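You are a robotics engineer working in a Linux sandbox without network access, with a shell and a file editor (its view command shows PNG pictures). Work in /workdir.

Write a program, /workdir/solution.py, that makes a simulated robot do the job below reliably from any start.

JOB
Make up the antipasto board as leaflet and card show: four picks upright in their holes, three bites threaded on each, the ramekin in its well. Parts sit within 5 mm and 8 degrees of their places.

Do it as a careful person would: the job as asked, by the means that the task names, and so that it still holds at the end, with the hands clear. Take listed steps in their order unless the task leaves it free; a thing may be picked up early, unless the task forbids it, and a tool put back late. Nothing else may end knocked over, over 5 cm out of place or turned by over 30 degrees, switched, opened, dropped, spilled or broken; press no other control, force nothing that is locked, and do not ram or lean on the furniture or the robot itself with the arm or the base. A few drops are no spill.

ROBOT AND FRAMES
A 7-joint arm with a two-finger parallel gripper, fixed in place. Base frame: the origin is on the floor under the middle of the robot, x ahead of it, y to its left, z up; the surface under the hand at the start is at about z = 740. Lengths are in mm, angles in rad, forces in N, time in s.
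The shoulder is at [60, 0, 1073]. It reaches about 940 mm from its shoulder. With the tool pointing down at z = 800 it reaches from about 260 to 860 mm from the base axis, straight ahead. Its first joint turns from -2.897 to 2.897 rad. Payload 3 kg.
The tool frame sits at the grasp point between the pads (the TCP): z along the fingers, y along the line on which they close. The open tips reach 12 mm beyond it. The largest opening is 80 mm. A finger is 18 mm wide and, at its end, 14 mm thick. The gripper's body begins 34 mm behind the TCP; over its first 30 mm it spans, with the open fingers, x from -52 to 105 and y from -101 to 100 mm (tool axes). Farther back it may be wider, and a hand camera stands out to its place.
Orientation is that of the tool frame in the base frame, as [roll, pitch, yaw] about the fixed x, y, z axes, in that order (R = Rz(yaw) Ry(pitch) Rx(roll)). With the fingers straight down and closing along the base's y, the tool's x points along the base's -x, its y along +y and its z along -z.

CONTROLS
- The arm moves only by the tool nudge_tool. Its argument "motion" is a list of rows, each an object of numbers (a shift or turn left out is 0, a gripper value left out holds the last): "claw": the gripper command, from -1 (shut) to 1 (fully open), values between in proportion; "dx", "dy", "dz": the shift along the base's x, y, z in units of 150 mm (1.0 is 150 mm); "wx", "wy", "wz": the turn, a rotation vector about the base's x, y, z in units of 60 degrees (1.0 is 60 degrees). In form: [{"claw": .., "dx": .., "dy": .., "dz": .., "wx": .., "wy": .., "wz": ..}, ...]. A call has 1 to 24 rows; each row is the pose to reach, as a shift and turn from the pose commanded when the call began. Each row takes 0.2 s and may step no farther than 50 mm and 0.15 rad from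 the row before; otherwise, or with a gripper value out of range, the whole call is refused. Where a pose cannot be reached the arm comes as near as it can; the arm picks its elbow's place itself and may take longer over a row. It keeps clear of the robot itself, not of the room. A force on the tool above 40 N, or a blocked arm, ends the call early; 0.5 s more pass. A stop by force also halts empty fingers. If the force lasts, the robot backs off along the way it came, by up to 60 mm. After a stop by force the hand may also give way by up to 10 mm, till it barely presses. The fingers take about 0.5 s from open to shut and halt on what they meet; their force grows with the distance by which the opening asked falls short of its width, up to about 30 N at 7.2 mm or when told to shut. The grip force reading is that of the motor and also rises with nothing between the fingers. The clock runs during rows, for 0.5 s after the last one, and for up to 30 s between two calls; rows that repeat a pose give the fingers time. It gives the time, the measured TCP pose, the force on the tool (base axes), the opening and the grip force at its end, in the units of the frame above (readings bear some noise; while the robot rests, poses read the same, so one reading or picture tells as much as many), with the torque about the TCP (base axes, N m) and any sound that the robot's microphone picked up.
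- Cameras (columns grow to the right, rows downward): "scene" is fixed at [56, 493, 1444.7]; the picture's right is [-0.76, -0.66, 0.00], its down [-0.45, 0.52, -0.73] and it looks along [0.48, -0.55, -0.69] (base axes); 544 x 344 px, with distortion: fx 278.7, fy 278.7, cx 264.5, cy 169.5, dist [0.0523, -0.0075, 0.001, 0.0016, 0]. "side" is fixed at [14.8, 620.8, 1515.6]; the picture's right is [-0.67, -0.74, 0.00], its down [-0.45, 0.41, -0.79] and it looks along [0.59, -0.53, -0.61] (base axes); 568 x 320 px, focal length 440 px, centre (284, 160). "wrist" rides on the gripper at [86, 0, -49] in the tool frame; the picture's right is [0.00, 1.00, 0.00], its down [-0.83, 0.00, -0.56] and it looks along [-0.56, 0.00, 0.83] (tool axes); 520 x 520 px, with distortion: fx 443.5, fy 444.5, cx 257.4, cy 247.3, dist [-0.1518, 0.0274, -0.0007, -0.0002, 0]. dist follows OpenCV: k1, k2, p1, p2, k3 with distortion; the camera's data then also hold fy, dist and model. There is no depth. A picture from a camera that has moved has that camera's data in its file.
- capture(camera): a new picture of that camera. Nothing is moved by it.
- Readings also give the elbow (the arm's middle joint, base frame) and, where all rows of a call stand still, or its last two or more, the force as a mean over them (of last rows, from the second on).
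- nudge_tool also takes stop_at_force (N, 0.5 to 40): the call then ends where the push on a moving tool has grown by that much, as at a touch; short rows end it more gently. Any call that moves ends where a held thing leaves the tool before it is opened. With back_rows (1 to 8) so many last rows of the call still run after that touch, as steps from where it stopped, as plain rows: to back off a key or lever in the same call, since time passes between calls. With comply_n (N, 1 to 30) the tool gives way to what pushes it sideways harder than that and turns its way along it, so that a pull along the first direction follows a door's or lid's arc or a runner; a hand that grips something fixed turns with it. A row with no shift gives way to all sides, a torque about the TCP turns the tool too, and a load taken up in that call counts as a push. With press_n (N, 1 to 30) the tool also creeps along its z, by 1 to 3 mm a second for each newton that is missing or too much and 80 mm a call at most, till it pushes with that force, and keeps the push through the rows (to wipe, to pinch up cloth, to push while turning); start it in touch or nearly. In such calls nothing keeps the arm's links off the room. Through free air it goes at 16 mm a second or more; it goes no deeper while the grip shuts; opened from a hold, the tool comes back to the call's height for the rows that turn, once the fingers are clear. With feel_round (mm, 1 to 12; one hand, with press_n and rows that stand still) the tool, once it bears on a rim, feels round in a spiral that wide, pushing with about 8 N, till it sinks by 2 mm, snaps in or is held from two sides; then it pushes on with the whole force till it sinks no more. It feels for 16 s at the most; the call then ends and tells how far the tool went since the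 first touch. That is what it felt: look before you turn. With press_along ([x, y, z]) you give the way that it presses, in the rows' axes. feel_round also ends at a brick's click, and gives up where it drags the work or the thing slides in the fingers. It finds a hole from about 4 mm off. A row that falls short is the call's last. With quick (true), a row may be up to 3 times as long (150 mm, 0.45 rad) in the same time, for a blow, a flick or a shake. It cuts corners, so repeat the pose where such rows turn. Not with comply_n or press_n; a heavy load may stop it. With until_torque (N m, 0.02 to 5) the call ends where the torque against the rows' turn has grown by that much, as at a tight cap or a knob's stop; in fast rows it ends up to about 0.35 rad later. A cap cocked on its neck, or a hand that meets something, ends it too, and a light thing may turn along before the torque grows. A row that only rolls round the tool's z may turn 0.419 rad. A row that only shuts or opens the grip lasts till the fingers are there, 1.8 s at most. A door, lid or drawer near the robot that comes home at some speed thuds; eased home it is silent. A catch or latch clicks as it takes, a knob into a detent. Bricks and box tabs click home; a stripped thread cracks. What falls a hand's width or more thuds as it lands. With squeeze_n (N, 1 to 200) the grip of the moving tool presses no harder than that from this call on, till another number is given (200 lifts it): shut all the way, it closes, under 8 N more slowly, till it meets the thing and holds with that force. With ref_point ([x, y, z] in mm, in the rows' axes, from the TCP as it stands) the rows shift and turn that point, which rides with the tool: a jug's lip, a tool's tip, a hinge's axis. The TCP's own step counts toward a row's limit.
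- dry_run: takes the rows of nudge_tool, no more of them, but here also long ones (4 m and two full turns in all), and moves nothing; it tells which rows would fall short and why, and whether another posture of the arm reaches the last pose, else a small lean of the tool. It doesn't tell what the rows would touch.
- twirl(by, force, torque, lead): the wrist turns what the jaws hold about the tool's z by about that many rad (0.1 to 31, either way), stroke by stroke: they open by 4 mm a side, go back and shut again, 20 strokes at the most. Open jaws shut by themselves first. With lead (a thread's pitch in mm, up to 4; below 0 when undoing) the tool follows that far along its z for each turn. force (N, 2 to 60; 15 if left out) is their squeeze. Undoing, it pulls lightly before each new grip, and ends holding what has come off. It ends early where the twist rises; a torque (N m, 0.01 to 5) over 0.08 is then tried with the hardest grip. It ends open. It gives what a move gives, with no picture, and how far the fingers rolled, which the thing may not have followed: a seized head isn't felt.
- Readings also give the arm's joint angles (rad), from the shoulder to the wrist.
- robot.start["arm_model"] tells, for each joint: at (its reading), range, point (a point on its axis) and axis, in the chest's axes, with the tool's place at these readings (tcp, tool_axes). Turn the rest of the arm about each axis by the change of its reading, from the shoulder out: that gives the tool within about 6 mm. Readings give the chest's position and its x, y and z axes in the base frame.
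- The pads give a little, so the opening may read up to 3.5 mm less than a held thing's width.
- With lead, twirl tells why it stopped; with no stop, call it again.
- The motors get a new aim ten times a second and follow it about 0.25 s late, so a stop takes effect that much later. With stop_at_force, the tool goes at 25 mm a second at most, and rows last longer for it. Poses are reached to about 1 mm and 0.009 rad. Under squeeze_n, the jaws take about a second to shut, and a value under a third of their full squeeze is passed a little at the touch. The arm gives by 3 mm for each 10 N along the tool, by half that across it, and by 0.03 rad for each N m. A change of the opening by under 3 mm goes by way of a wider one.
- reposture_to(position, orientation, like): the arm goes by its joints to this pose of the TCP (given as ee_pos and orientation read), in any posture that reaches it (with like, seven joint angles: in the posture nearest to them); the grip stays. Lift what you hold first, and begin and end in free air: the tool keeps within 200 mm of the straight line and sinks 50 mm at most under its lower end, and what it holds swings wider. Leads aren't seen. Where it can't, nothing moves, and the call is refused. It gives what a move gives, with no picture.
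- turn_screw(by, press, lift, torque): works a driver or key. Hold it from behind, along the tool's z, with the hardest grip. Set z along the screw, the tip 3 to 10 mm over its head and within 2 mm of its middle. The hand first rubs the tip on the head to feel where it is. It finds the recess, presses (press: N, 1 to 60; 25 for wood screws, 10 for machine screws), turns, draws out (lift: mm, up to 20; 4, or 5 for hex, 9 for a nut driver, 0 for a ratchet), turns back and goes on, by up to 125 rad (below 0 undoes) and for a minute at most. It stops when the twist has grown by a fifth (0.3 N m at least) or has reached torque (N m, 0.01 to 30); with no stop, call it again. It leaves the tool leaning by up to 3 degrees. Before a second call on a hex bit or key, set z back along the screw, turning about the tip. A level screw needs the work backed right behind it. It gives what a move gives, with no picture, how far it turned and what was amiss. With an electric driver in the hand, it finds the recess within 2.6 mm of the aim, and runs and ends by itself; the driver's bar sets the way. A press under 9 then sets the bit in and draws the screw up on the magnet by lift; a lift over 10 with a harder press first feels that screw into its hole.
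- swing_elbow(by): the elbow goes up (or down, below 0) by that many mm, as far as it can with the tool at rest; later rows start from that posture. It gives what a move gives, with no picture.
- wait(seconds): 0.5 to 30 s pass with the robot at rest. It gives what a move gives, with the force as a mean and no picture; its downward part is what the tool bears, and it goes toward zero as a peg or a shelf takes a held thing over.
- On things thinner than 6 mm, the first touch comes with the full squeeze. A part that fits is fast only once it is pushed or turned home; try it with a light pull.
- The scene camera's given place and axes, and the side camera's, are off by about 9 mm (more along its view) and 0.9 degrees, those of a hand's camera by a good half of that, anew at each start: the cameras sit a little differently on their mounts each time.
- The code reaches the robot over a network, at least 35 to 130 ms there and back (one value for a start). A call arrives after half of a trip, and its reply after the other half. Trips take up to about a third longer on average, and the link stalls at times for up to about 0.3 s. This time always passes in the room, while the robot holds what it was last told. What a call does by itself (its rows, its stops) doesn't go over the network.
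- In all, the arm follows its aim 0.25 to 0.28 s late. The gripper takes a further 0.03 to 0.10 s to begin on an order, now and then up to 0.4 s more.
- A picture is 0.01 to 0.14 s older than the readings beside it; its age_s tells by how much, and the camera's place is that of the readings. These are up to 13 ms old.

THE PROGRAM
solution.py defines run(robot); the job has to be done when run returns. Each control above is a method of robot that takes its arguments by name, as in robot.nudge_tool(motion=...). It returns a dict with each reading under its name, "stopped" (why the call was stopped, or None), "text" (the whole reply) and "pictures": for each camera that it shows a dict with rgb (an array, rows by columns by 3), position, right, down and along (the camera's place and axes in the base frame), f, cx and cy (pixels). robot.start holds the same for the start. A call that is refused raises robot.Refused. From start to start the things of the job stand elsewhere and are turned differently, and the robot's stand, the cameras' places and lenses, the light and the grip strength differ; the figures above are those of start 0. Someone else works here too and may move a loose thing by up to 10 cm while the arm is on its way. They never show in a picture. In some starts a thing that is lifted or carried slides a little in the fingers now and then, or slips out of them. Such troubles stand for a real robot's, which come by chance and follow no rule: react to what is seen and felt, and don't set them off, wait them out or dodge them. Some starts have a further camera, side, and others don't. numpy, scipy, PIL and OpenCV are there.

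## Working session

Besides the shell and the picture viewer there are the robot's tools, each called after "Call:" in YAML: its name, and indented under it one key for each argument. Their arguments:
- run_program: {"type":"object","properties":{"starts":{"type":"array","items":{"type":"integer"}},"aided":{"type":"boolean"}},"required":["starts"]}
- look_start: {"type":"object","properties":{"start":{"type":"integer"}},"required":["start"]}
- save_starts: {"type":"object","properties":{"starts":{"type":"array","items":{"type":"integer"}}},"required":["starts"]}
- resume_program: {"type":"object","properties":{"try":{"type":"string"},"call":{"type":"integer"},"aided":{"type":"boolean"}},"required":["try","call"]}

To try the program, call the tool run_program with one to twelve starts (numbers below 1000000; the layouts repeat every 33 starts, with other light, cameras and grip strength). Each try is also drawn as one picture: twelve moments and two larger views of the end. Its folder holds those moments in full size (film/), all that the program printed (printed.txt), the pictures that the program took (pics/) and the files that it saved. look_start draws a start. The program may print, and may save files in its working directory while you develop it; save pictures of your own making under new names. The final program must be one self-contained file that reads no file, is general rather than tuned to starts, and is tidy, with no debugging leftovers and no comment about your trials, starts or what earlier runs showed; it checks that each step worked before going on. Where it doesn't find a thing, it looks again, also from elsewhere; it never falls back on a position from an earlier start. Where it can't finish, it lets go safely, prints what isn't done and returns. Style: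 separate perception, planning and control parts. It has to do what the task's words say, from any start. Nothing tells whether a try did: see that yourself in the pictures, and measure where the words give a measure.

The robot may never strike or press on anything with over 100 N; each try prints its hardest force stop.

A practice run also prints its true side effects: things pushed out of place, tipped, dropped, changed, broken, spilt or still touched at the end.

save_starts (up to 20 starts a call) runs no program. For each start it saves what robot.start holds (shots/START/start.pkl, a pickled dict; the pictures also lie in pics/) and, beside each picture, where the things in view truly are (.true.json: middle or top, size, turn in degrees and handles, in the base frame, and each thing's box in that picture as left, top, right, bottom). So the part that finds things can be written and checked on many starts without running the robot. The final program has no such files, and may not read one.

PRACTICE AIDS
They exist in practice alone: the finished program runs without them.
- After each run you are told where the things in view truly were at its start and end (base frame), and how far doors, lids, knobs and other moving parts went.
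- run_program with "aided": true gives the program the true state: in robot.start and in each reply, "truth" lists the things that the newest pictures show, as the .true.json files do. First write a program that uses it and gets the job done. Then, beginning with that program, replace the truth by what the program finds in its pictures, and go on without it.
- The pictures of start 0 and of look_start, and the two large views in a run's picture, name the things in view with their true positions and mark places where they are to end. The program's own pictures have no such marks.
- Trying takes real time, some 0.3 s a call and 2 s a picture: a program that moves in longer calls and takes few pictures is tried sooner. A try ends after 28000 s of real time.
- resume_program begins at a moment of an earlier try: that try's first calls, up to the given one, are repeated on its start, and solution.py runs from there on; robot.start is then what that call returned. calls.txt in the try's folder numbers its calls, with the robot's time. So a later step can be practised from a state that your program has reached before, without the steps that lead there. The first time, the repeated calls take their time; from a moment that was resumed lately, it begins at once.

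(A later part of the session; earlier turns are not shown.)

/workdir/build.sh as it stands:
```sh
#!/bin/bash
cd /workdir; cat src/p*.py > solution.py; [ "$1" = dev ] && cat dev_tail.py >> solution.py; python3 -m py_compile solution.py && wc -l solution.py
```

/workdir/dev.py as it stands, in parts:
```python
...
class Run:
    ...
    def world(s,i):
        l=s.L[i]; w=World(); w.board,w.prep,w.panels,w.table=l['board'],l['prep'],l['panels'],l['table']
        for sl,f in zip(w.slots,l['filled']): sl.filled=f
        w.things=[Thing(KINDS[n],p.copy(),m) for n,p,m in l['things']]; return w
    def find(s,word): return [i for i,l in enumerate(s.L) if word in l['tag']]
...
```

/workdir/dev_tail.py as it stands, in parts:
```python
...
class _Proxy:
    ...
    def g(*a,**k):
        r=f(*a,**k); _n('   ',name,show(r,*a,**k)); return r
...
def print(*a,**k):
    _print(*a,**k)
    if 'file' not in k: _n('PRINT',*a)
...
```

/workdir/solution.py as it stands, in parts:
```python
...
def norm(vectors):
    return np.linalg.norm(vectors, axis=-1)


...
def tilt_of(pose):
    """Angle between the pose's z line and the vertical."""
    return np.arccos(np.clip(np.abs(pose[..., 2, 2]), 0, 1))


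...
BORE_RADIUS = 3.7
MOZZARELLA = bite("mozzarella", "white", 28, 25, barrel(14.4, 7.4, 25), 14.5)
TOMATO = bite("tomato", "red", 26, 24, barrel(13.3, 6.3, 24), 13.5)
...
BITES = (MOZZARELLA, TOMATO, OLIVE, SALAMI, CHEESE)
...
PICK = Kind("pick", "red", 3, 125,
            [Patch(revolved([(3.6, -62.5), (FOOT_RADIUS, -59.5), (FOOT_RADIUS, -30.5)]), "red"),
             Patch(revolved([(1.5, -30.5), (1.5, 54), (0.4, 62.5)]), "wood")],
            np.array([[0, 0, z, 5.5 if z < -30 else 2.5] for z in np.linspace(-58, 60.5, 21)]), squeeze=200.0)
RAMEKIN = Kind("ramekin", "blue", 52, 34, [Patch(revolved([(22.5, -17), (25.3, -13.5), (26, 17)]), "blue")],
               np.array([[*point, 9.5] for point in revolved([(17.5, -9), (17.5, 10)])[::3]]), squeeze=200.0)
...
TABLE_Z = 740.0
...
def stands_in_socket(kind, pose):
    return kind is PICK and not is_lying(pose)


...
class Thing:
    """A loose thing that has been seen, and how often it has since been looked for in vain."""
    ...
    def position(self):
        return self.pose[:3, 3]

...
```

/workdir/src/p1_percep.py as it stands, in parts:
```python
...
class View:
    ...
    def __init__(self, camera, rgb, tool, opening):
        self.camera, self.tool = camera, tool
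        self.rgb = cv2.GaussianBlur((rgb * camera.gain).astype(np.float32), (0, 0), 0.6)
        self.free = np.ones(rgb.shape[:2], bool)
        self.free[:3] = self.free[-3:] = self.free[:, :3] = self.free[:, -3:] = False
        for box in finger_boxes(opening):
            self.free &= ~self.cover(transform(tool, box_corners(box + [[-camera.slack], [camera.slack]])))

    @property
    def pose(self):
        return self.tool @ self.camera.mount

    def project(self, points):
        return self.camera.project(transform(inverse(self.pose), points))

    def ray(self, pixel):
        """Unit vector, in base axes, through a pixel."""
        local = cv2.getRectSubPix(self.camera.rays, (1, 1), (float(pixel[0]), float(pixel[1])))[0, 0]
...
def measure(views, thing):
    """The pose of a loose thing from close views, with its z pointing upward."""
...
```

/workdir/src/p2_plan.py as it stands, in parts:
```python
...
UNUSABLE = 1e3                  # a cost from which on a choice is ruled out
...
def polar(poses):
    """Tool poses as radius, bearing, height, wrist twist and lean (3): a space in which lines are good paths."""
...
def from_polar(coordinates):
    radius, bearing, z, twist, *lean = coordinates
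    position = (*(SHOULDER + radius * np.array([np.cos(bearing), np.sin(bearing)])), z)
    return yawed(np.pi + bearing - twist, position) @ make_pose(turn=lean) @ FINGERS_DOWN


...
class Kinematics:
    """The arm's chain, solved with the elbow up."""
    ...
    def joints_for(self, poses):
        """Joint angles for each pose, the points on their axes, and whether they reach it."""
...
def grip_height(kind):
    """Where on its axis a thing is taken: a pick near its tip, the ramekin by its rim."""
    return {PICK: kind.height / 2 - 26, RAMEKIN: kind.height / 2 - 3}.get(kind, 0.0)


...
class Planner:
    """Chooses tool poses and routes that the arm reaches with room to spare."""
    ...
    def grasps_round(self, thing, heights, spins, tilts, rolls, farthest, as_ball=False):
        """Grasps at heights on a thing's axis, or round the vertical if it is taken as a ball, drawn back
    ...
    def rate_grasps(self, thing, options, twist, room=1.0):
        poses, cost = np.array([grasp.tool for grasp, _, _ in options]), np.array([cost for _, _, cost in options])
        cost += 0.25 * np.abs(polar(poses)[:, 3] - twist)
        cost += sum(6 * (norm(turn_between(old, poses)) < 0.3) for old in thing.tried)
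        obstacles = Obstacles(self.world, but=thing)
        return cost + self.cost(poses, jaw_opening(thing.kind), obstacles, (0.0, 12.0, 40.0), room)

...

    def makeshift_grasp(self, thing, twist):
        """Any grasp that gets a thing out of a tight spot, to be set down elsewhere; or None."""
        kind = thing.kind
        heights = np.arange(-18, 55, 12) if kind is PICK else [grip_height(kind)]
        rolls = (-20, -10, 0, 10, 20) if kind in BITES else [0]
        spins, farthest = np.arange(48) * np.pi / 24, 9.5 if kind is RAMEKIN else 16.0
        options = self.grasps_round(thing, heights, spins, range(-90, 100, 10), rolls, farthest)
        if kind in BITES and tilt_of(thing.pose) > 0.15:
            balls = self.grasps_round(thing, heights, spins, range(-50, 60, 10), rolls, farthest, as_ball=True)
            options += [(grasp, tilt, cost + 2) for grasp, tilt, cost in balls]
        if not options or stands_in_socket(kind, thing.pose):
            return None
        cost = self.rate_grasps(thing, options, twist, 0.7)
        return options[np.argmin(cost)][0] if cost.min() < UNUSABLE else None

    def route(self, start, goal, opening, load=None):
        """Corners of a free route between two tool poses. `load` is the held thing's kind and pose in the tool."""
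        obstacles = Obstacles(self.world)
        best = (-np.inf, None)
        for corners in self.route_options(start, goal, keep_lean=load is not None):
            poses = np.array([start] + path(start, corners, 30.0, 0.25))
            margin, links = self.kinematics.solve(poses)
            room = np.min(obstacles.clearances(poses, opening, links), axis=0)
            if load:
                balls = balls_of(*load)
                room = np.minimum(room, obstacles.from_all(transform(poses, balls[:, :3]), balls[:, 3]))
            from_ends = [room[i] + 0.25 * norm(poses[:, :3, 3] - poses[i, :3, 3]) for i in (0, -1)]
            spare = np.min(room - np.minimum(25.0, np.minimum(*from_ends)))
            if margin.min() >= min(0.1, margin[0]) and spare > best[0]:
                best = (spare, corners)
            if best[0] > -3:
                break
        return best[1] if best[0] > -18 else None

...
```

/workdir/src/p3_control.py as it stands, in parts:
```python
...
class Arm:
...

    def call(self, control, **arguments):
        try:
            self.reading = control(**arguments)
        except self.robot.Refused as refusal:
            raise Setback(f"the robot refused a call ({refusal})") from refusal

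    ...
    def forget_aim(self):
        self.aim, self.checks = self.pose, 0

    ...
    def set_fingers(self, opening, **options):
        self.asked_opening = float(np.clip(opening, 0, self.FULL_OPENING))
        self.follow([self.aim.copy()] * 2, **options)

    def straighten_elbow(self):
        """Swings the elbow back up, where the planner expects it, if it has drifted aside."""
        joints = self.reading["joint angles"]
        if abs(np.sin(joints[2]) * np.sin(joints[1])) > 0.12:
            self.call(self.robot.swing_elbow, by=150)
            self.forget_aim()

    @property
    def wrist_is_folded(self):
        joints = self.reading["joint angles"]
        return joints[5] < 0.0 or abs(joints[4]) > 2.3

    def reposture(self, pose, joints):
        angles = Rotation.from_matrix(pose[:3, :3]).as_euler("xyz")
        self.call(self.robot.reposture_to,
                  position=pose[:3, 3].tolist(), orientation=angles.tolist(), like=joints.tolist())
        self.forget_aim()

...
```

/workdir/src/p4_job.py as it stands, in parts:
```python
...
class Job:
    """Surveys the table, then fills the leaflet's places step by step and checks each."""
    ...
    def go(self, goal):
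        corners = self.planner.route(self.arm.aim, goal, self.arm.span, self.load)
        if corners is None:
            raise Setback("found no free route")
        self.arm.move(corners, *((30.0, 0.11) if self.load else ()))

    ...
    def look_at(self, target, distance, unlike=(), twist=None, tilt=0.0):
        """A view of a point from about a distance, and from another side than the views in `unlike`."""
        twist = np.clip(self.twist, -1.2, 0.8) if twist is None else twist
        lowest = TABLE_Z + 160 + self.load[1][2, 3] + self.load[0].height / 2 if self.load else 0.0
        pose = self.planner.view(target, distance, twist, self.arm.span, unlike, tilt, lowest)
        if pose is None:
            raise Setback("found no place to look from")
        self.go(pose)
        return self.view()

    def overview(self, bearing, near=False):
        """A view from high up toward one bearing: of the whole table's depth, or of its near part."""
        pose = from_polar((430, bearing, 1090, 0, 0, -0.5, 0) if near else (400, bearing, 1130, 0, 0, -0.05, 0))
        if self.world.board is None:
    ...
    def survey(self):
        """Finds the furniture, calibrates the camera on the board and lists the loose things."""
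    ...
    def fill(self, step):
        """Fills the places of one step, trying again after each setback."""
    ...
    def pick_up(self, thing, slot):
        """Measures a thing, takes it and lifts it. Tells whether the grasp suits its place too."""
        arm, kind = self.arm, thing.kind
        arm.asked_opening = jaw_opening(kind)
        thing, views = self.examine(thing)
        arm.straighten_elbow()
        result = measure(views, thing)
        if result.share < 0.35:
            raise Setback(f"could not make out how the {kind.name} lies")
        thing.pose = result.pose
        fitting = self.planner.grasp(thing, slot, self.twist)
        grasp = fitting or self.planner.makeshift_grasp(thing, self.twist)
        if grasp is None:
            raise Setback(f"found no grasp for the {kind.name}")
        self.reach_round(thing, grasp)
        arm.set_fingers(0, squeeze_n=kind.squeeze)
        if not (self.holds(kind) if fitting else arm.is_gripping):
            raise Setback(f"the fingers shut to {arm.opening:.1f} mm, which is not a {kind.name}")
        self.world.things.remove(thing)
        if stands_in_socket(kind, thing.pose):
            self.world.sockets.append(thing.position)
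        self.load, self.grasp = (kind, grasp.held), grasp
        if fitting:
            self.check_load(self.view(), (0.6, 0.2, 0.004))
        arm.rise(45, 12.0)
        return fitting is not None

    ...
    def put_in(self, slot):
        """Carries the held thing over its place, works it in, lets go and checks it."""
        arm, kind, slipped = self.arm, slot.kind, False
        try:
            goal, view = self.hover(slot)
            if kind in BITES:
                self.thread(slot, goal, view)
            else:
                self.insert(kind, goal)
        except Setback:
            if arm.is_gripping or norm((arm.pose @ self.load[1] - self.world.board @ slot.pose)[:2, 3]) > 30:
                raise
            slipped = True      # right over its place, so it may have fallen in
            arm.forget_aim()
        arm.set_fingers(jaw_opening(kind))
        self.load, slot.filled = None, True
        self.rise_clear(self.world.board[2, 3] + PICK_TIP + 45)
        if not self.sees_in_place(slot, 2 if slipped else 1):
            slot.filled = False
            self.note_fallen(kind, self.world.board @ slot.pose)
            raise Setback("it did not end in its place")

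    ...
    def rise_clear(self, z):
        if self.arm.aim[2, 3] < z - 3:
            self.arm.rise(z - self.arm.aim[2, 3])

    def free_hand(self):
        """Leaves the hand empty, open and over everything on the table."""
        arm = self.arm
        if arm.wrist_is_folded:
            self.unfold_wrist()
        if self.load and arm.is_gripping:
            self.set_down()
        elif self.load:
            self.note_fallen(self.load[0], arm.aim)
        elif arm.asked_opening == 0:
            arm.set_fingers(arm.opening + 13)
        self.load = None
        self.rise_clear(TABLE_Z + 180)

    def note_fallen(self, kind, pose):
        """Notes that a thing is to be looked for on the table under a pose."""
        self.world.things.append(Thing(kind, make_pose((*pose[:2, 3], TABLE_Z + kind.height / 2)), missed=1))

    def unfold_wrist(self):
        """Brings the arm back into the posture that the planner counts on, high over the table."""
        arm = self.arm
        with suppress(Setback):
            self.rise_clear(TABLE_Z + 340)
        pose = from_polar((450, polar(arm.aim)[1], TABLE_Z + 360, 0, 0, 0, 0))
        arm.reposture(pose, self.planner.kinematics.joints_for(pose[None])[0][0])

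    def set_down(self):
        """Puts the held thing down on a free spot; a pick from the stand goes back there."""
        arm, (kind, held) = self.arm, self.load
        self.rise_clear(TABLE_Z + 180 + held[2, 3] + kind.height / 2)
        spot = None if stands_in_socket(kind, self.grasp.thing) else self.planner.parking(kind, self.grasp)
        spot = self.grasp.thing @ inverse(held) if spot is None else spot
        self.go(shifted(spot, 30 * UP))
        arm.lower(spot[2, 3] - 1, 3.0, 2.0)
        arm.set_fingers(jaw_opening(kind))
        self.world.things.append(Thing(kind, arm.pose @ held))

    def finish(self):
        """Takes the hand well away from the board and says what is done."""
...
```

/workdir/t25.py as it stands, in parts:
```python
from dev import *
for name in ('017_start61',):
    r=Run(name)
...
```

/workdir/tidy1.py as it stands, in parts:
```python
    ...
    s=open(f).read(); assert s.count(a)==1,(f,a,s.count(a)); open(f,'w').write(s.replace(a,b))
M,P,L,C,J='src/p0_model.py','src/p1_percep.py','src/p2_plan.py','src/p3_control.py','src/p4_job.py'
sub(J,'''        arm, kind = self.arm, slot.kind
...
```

```bash
cd /workdir && cat > fix2.py <<'E'
def sub(f,a,b):
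    s=open(f).read(); assert s.count(a)==1,(f,a,s.count(a)); open(f,'w').write(s.replace(a,b))
def between(f,a,b,new):
    s=open(f).read(); i=s.index(a); j=s.index(b,i); open(f,'w').write(s[:i]+new+s[j:])
M,P,L,C,J='src/p0_model.py','src/p1_percep.py','src/p2_plan.py','src/p3_control.py','src/p4_job.py'
between(L,'    def makeshift_grasp','    def route(','''    def makeshift_grasp(self, thing, twist):
        """Any grasp that gets a thing out of a tight spot, to be set down elsewhere; or None."""
        kind = thing.kind
        if stands_in_socket(kind, thing.pose):
            return None
        heights = np.arange(-18, 55, 12) if kind is PICK else [grip_height(kind)]
        spins, farthest = np.arange(48) * np.pi / 24, 9.5 if kind is RAMEKIN else 16.0
        for step in (10, 5):
            rolls = range(-20, 21, step) if kind in BITES else [0]
            options = self.grasps_round(thing, heights, spins, range(-90, 91, step), rolls, farthest)
            if kind in BITES and tilt_of(thing.pose) > 0.15:
                balls = self.grasps_round(thing, heights, spins, range(-50, 51, step), rolls, farthest, as_ball=True)
                options += [(grasp, tilt, cost + 2) for grasp, tilt, cost in balls]
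            cost = [c for i in range(0, len(options), 1000) for c in self.rate_grasps(thing, options[i:i + 1000], twist, 0.7)]
            if min(cost, default=UNUSABLE) < UNUSABLE:
                return options[np.argmin(cost)][0]
        return None

'''.replace('''            cost = [c for i in range(0, len(options), 1000) for c in self.rate_grasps(thing, options[i:i + 1000], twist, 0.7)]
''','''            batches = [options[i:i + 1000] for i in range(0, len(options), 1000)]
            cost = [each for batch in batches for each in self.rate_grasps(thing, batch, twist, 0.7)]
'''))
between(C,'    @property\n    def is_gripping','    def call(','')
sub(C,'''    def straighten_elbow(self):''','''    def grips_something(self):
        """Whether the shut fingers still stand apart once they have come to rest."""
        if self.asked_opening > 0:
            return False
        self.forget_aim()
        self.set_fingers(0)
        return self.opening > 1.0

    def straighten_elbow(self):''')
sub(C,'''    def wrist_is_folded(self):
        joints = self.reading["joint angles"]
        return joints[5] < 0.0 or abs(joints[4]) > 2.3''','''    def is_contorted(self):
        """Whether the shoulder or the wrist has flipped over, which brings the joints near their limits."""
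        joints = self.reading["joint angles"]
        return abs(joints[2]) > 1.4 or abs(joints[4]) > 2.3 or joints[5] < 0.0''')
sub(J,"if fitting else arm.is_gripping)","if fitting else arm.grips_something())")
sub(J,"            if arm.is_gripping or norm((arm.pose @ self.load[1] - self.world.board @ slot.pose)[:2, 3]) > 30:","            if norm((arm.pose @ self.load[1] - self.world.board @ slot.pose)[:2, 3]) > 30 or arm.grips_something():")
sub(J,'''            slipped = True      # right over its place, so it may have fallen in
            arm.forget_aim()
''','''            slipped = True      # right over its place, so it may have fallen in
''')
sub(J,'''            self.go(pose)
        return self.view()

    # ---- getting''','''            self.go(pose)
        view = self.view()
        self.arm.straighten_elbow()
        return view

    # ---- getting''')
sub(J,'''        arm.straighten_elbow()
        result = measure''','''        self.mind_posture()
        arm.straighten_elbow()
        result = measure''')
between(J,'    def free_hand(self):','    def note_fallen','''    def free_hand(self):
        """Leaves the hand empty and over everything on the table."""
        arm = self.arm
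        if self.load and not arm.grips_something():
            self.note_fallen(self.load[0], arm.aim)
            self.load = None
        elif not self.load and arm.asked_opening == 0:
            arm.set_fingers(arm.opening + 13)
        self.mind_posture()
        if self.load:
            self.set_down()
        self.rise_clear(TABLE_Z + 180)

''')
between(J,'    def unfold_wrist(self):','    def set_down','''    def mind_posture(self):
        """Brings a contorted arm back into the posture that the planner counts on, high over the table."""
        if not self.arm.is_contorted:
            return
        rest = from_polar((530, polar(self.arm.aim)[1], TABLE_Z + 360, 0, 0, 0, 0))
        with suppress(Setback):
            self.rise_clear(TABLE_Z + 260)
        with suppress(Setback):
            self.go(rest)
        self.arm.reposture(rest, self.planner.kinematics.joints_for(rest[None])[0][0])

''')
sub(J,'''        self.world.things.append(Thing(kind, arm.pose @ held))
''','''        self.world.things.append(Thing(kind, arm.pose @ held))
        self.load = None
''')
E
python3 fix2.py && ./build.sh && cat > t26.py <<'E'
from dev import *
r=Run('017_start61'); K=Kinematics(r.S)
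for rad in (450,500,530,560): print(rad,K.joints_for(from_polar((rad,0,1100,0,0,0,0))[None])[0])
idx=[i for i in r.find('examine') if r.L[i]['thing'][1]=='mozzarella' and r.L[i]['thing'][2][0,3]>840]
for i in idx[1:8:2]:
    w=r.world(i+1); pl=Planner(K,r.cam,w)
    th=[t for t in w.things if t.kind is MOZZARELLA and t.position[0]>840][0]
    th.pose=measure([r.view(i-1),r.view(i)],th).pose
    t=time.time(); g=pl.makeshift_grasp(th,0); print(time.time()-t,g and g.tool[:3,2:].T)
E
python3 t26.py
cat src/p*.py > solution.py && cat >> solution.py <<'E'


def _test_run(self):
    self.survey()
    for step, bearing, sign in ((self.world.steps[0][:1], 0.6, -1), (self.world.steps[0][1:2], -0.5, 1)):
        self.rise_clear(1000)
        pose = from_polar((640, bearing, 1040, 0, 0, 0, 0))
        self.go(pose)
        q = self.planner.kinematics.joints_for(pose[None])[0][0]
        q[0], q[1], q[2] = q[0] + sign * np.pi, -q[1], -sign * 2.8
        self.arm.reposture(pose, q)
        print("flipped", self.arm.reading["joint angles"], self.arm.is_contorted)
        self.go(from_polar((700, bearing, 930, 0, 0, 0, 0)))
        self.fill(step)
        print("after", self.arm.reading["joint angles"])
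Job.run = _test_run
E
cat dev_tail.py >> solution.py; python3 -m py_compile solution.py
```

```text
1853 solution.py
450 [[ 0.   -0.32  0.    2.34  0.    1.12  0.  ]]
500 [[ 0.   -0.16  0.    2.18  0.    1.12  0.  ]]
530 [[ 0.   -0.07  0.    2.08  0.    1.14  0.  ]]
560 [[0.   0.02 0.   1.97 0.   1.15 0.  ]]
5.375890493392944 [[  0.11   0.06  -0.99]
 [859.   -93.17 757.86]]
4.869544982910156 [[  0.11   0.06  -0.99]
 [858.79 -93.19 757.86]]
4.939967393875122 [[  0.11   0.06  -0.99]
 [858.71 -93.12 757.86]]
4.742968797683716 [[  0.11   0.06  -0.99]
 [858.78 -93.12 757.86]]
```

Call:
run_program:
  starts: [52]
  aided: true

```text
start 52: the program ran to its end; ended at 176 s after 78 calls; force stops 0; side effects: none; picture: runs/018_start52/film.png
truly, at the start (base frame, mm): antipasto board middle [604.0, 111.0, 756.0], turned 84.0 degrees; cocktail pick middle [682.0, 489.0, 812.0], turned -98.0 degrees; cocktail pick middle [677.0, 449.0, 812.0], turned -98.0 degrees; cocktail pick middle [671.0, 410.0, 812.0], turned -98.0 degrees; cocktail pick middle [666.0, 370.0, 812.0], turned -98.0 degrees; olive ramekin middle [541.0, 393.0, 757.0], turned 56.0 degrees; mozzarella ball middle [710.0, -364.0, 752.0], turned -81.0 degrees; cherry tomato middle [741.0, 166.0, 752.0], turned 18.0 degrees; green olive middle [403.0, -263.0, 752.0], turned -162.0 degrees; salami chunk middle [477.0, -69.0, 748.0], turned 118.0 degrees; cheese cube middle [833.0, -362.0, 750.0], turned -131.0 degrees; green olive middle [583.0, -94.0, 762.0], turned -43.0 degrees; mozzarella ball middle [613.0, -209.0, 762.0], turned 111.0 degrees; cherry tomato middle [827.0, -285.0, 752.0], turned 5.0 degrees; green olive middle [509.0, -213.0, 752.0], turned -172.0 degrees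; salami chunk middle [817.0, -226.0, 748.0], turned 86.0 degrees
truly, at the end (base frame, mm): antipasto board middle [604.0, 111.0, 756.0], turned 84.0 degrees; cocktail pick middle [682.0, 489.0, 812.0], turned -98.0 degrees; cocktail pick middle [677.0, 450.0, 812.0], turned -98.0 degrees; cocktail pick middle [598.0, 44.0, 816.0], turned -179.0 degrees; cocktail pick middle [592.0, -13.0, 816.0], turned -55.0 degrees; olive ramekin middle [541.0, 393.0, 757.0], turned 56.0 degrees; mozzarella ball middle [710.0, -364.0, 752.0], turned -81.0 degrees; cherry tomato middle [741.0, 166.0, 752.0], turned 18.0 degrees; green olive middle [403.0, -263.0, 752.0], turned -162.0 degrees; salami chunk middle [477.0, -69.0, 748.0], turned 118.0 degrees; cheese cube middle [833.0, -362.0, 750.0], turned -131.0 degrees; green olive middle [583.0, -94.0, 762.0], turned -43.0 degrees; mozzarella ball middle [613.0, -209.0, 762.0], turned 111.0 degrees; cherry tomato middle [827.0, -285.0, 752.0], turned 5.0 degrees; green olive middle [509.0, -213.0, 752.0], turned -172.0 degrees; salami chunk middle [817.0, -226.0, 748.0], turned 86.0 degrees
flipped [-1.845, -0.412, 2.339, 1.735, 0.326, 1.134, -0.208] True
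after [0.312, 0.168, -0.339, 2.286, 0.079, 0.689, 0.021]
flipped [2.29, -0.328, -2.745, 1.738, -0.138, 1.105, 0.089] True
after [0.239, 0.178, -0.157, 2.26, 0.042, 0.7, -0.372]
Not done: pick 3, pick 4, mozzarella on pick 1, salami on pick 2, mozzarella on pick 3, salami on pick 4, tomato on pick 1, cheese on pick 2, tomato on pick 3, cheese on pick 4, olive on pick 1, olive on pick 2, olive on pick 3, olive on pick 4, ramekin in its well
```

```bash
cd /workdir && ./build.sh dev
```

```text
1925 solution.py
```

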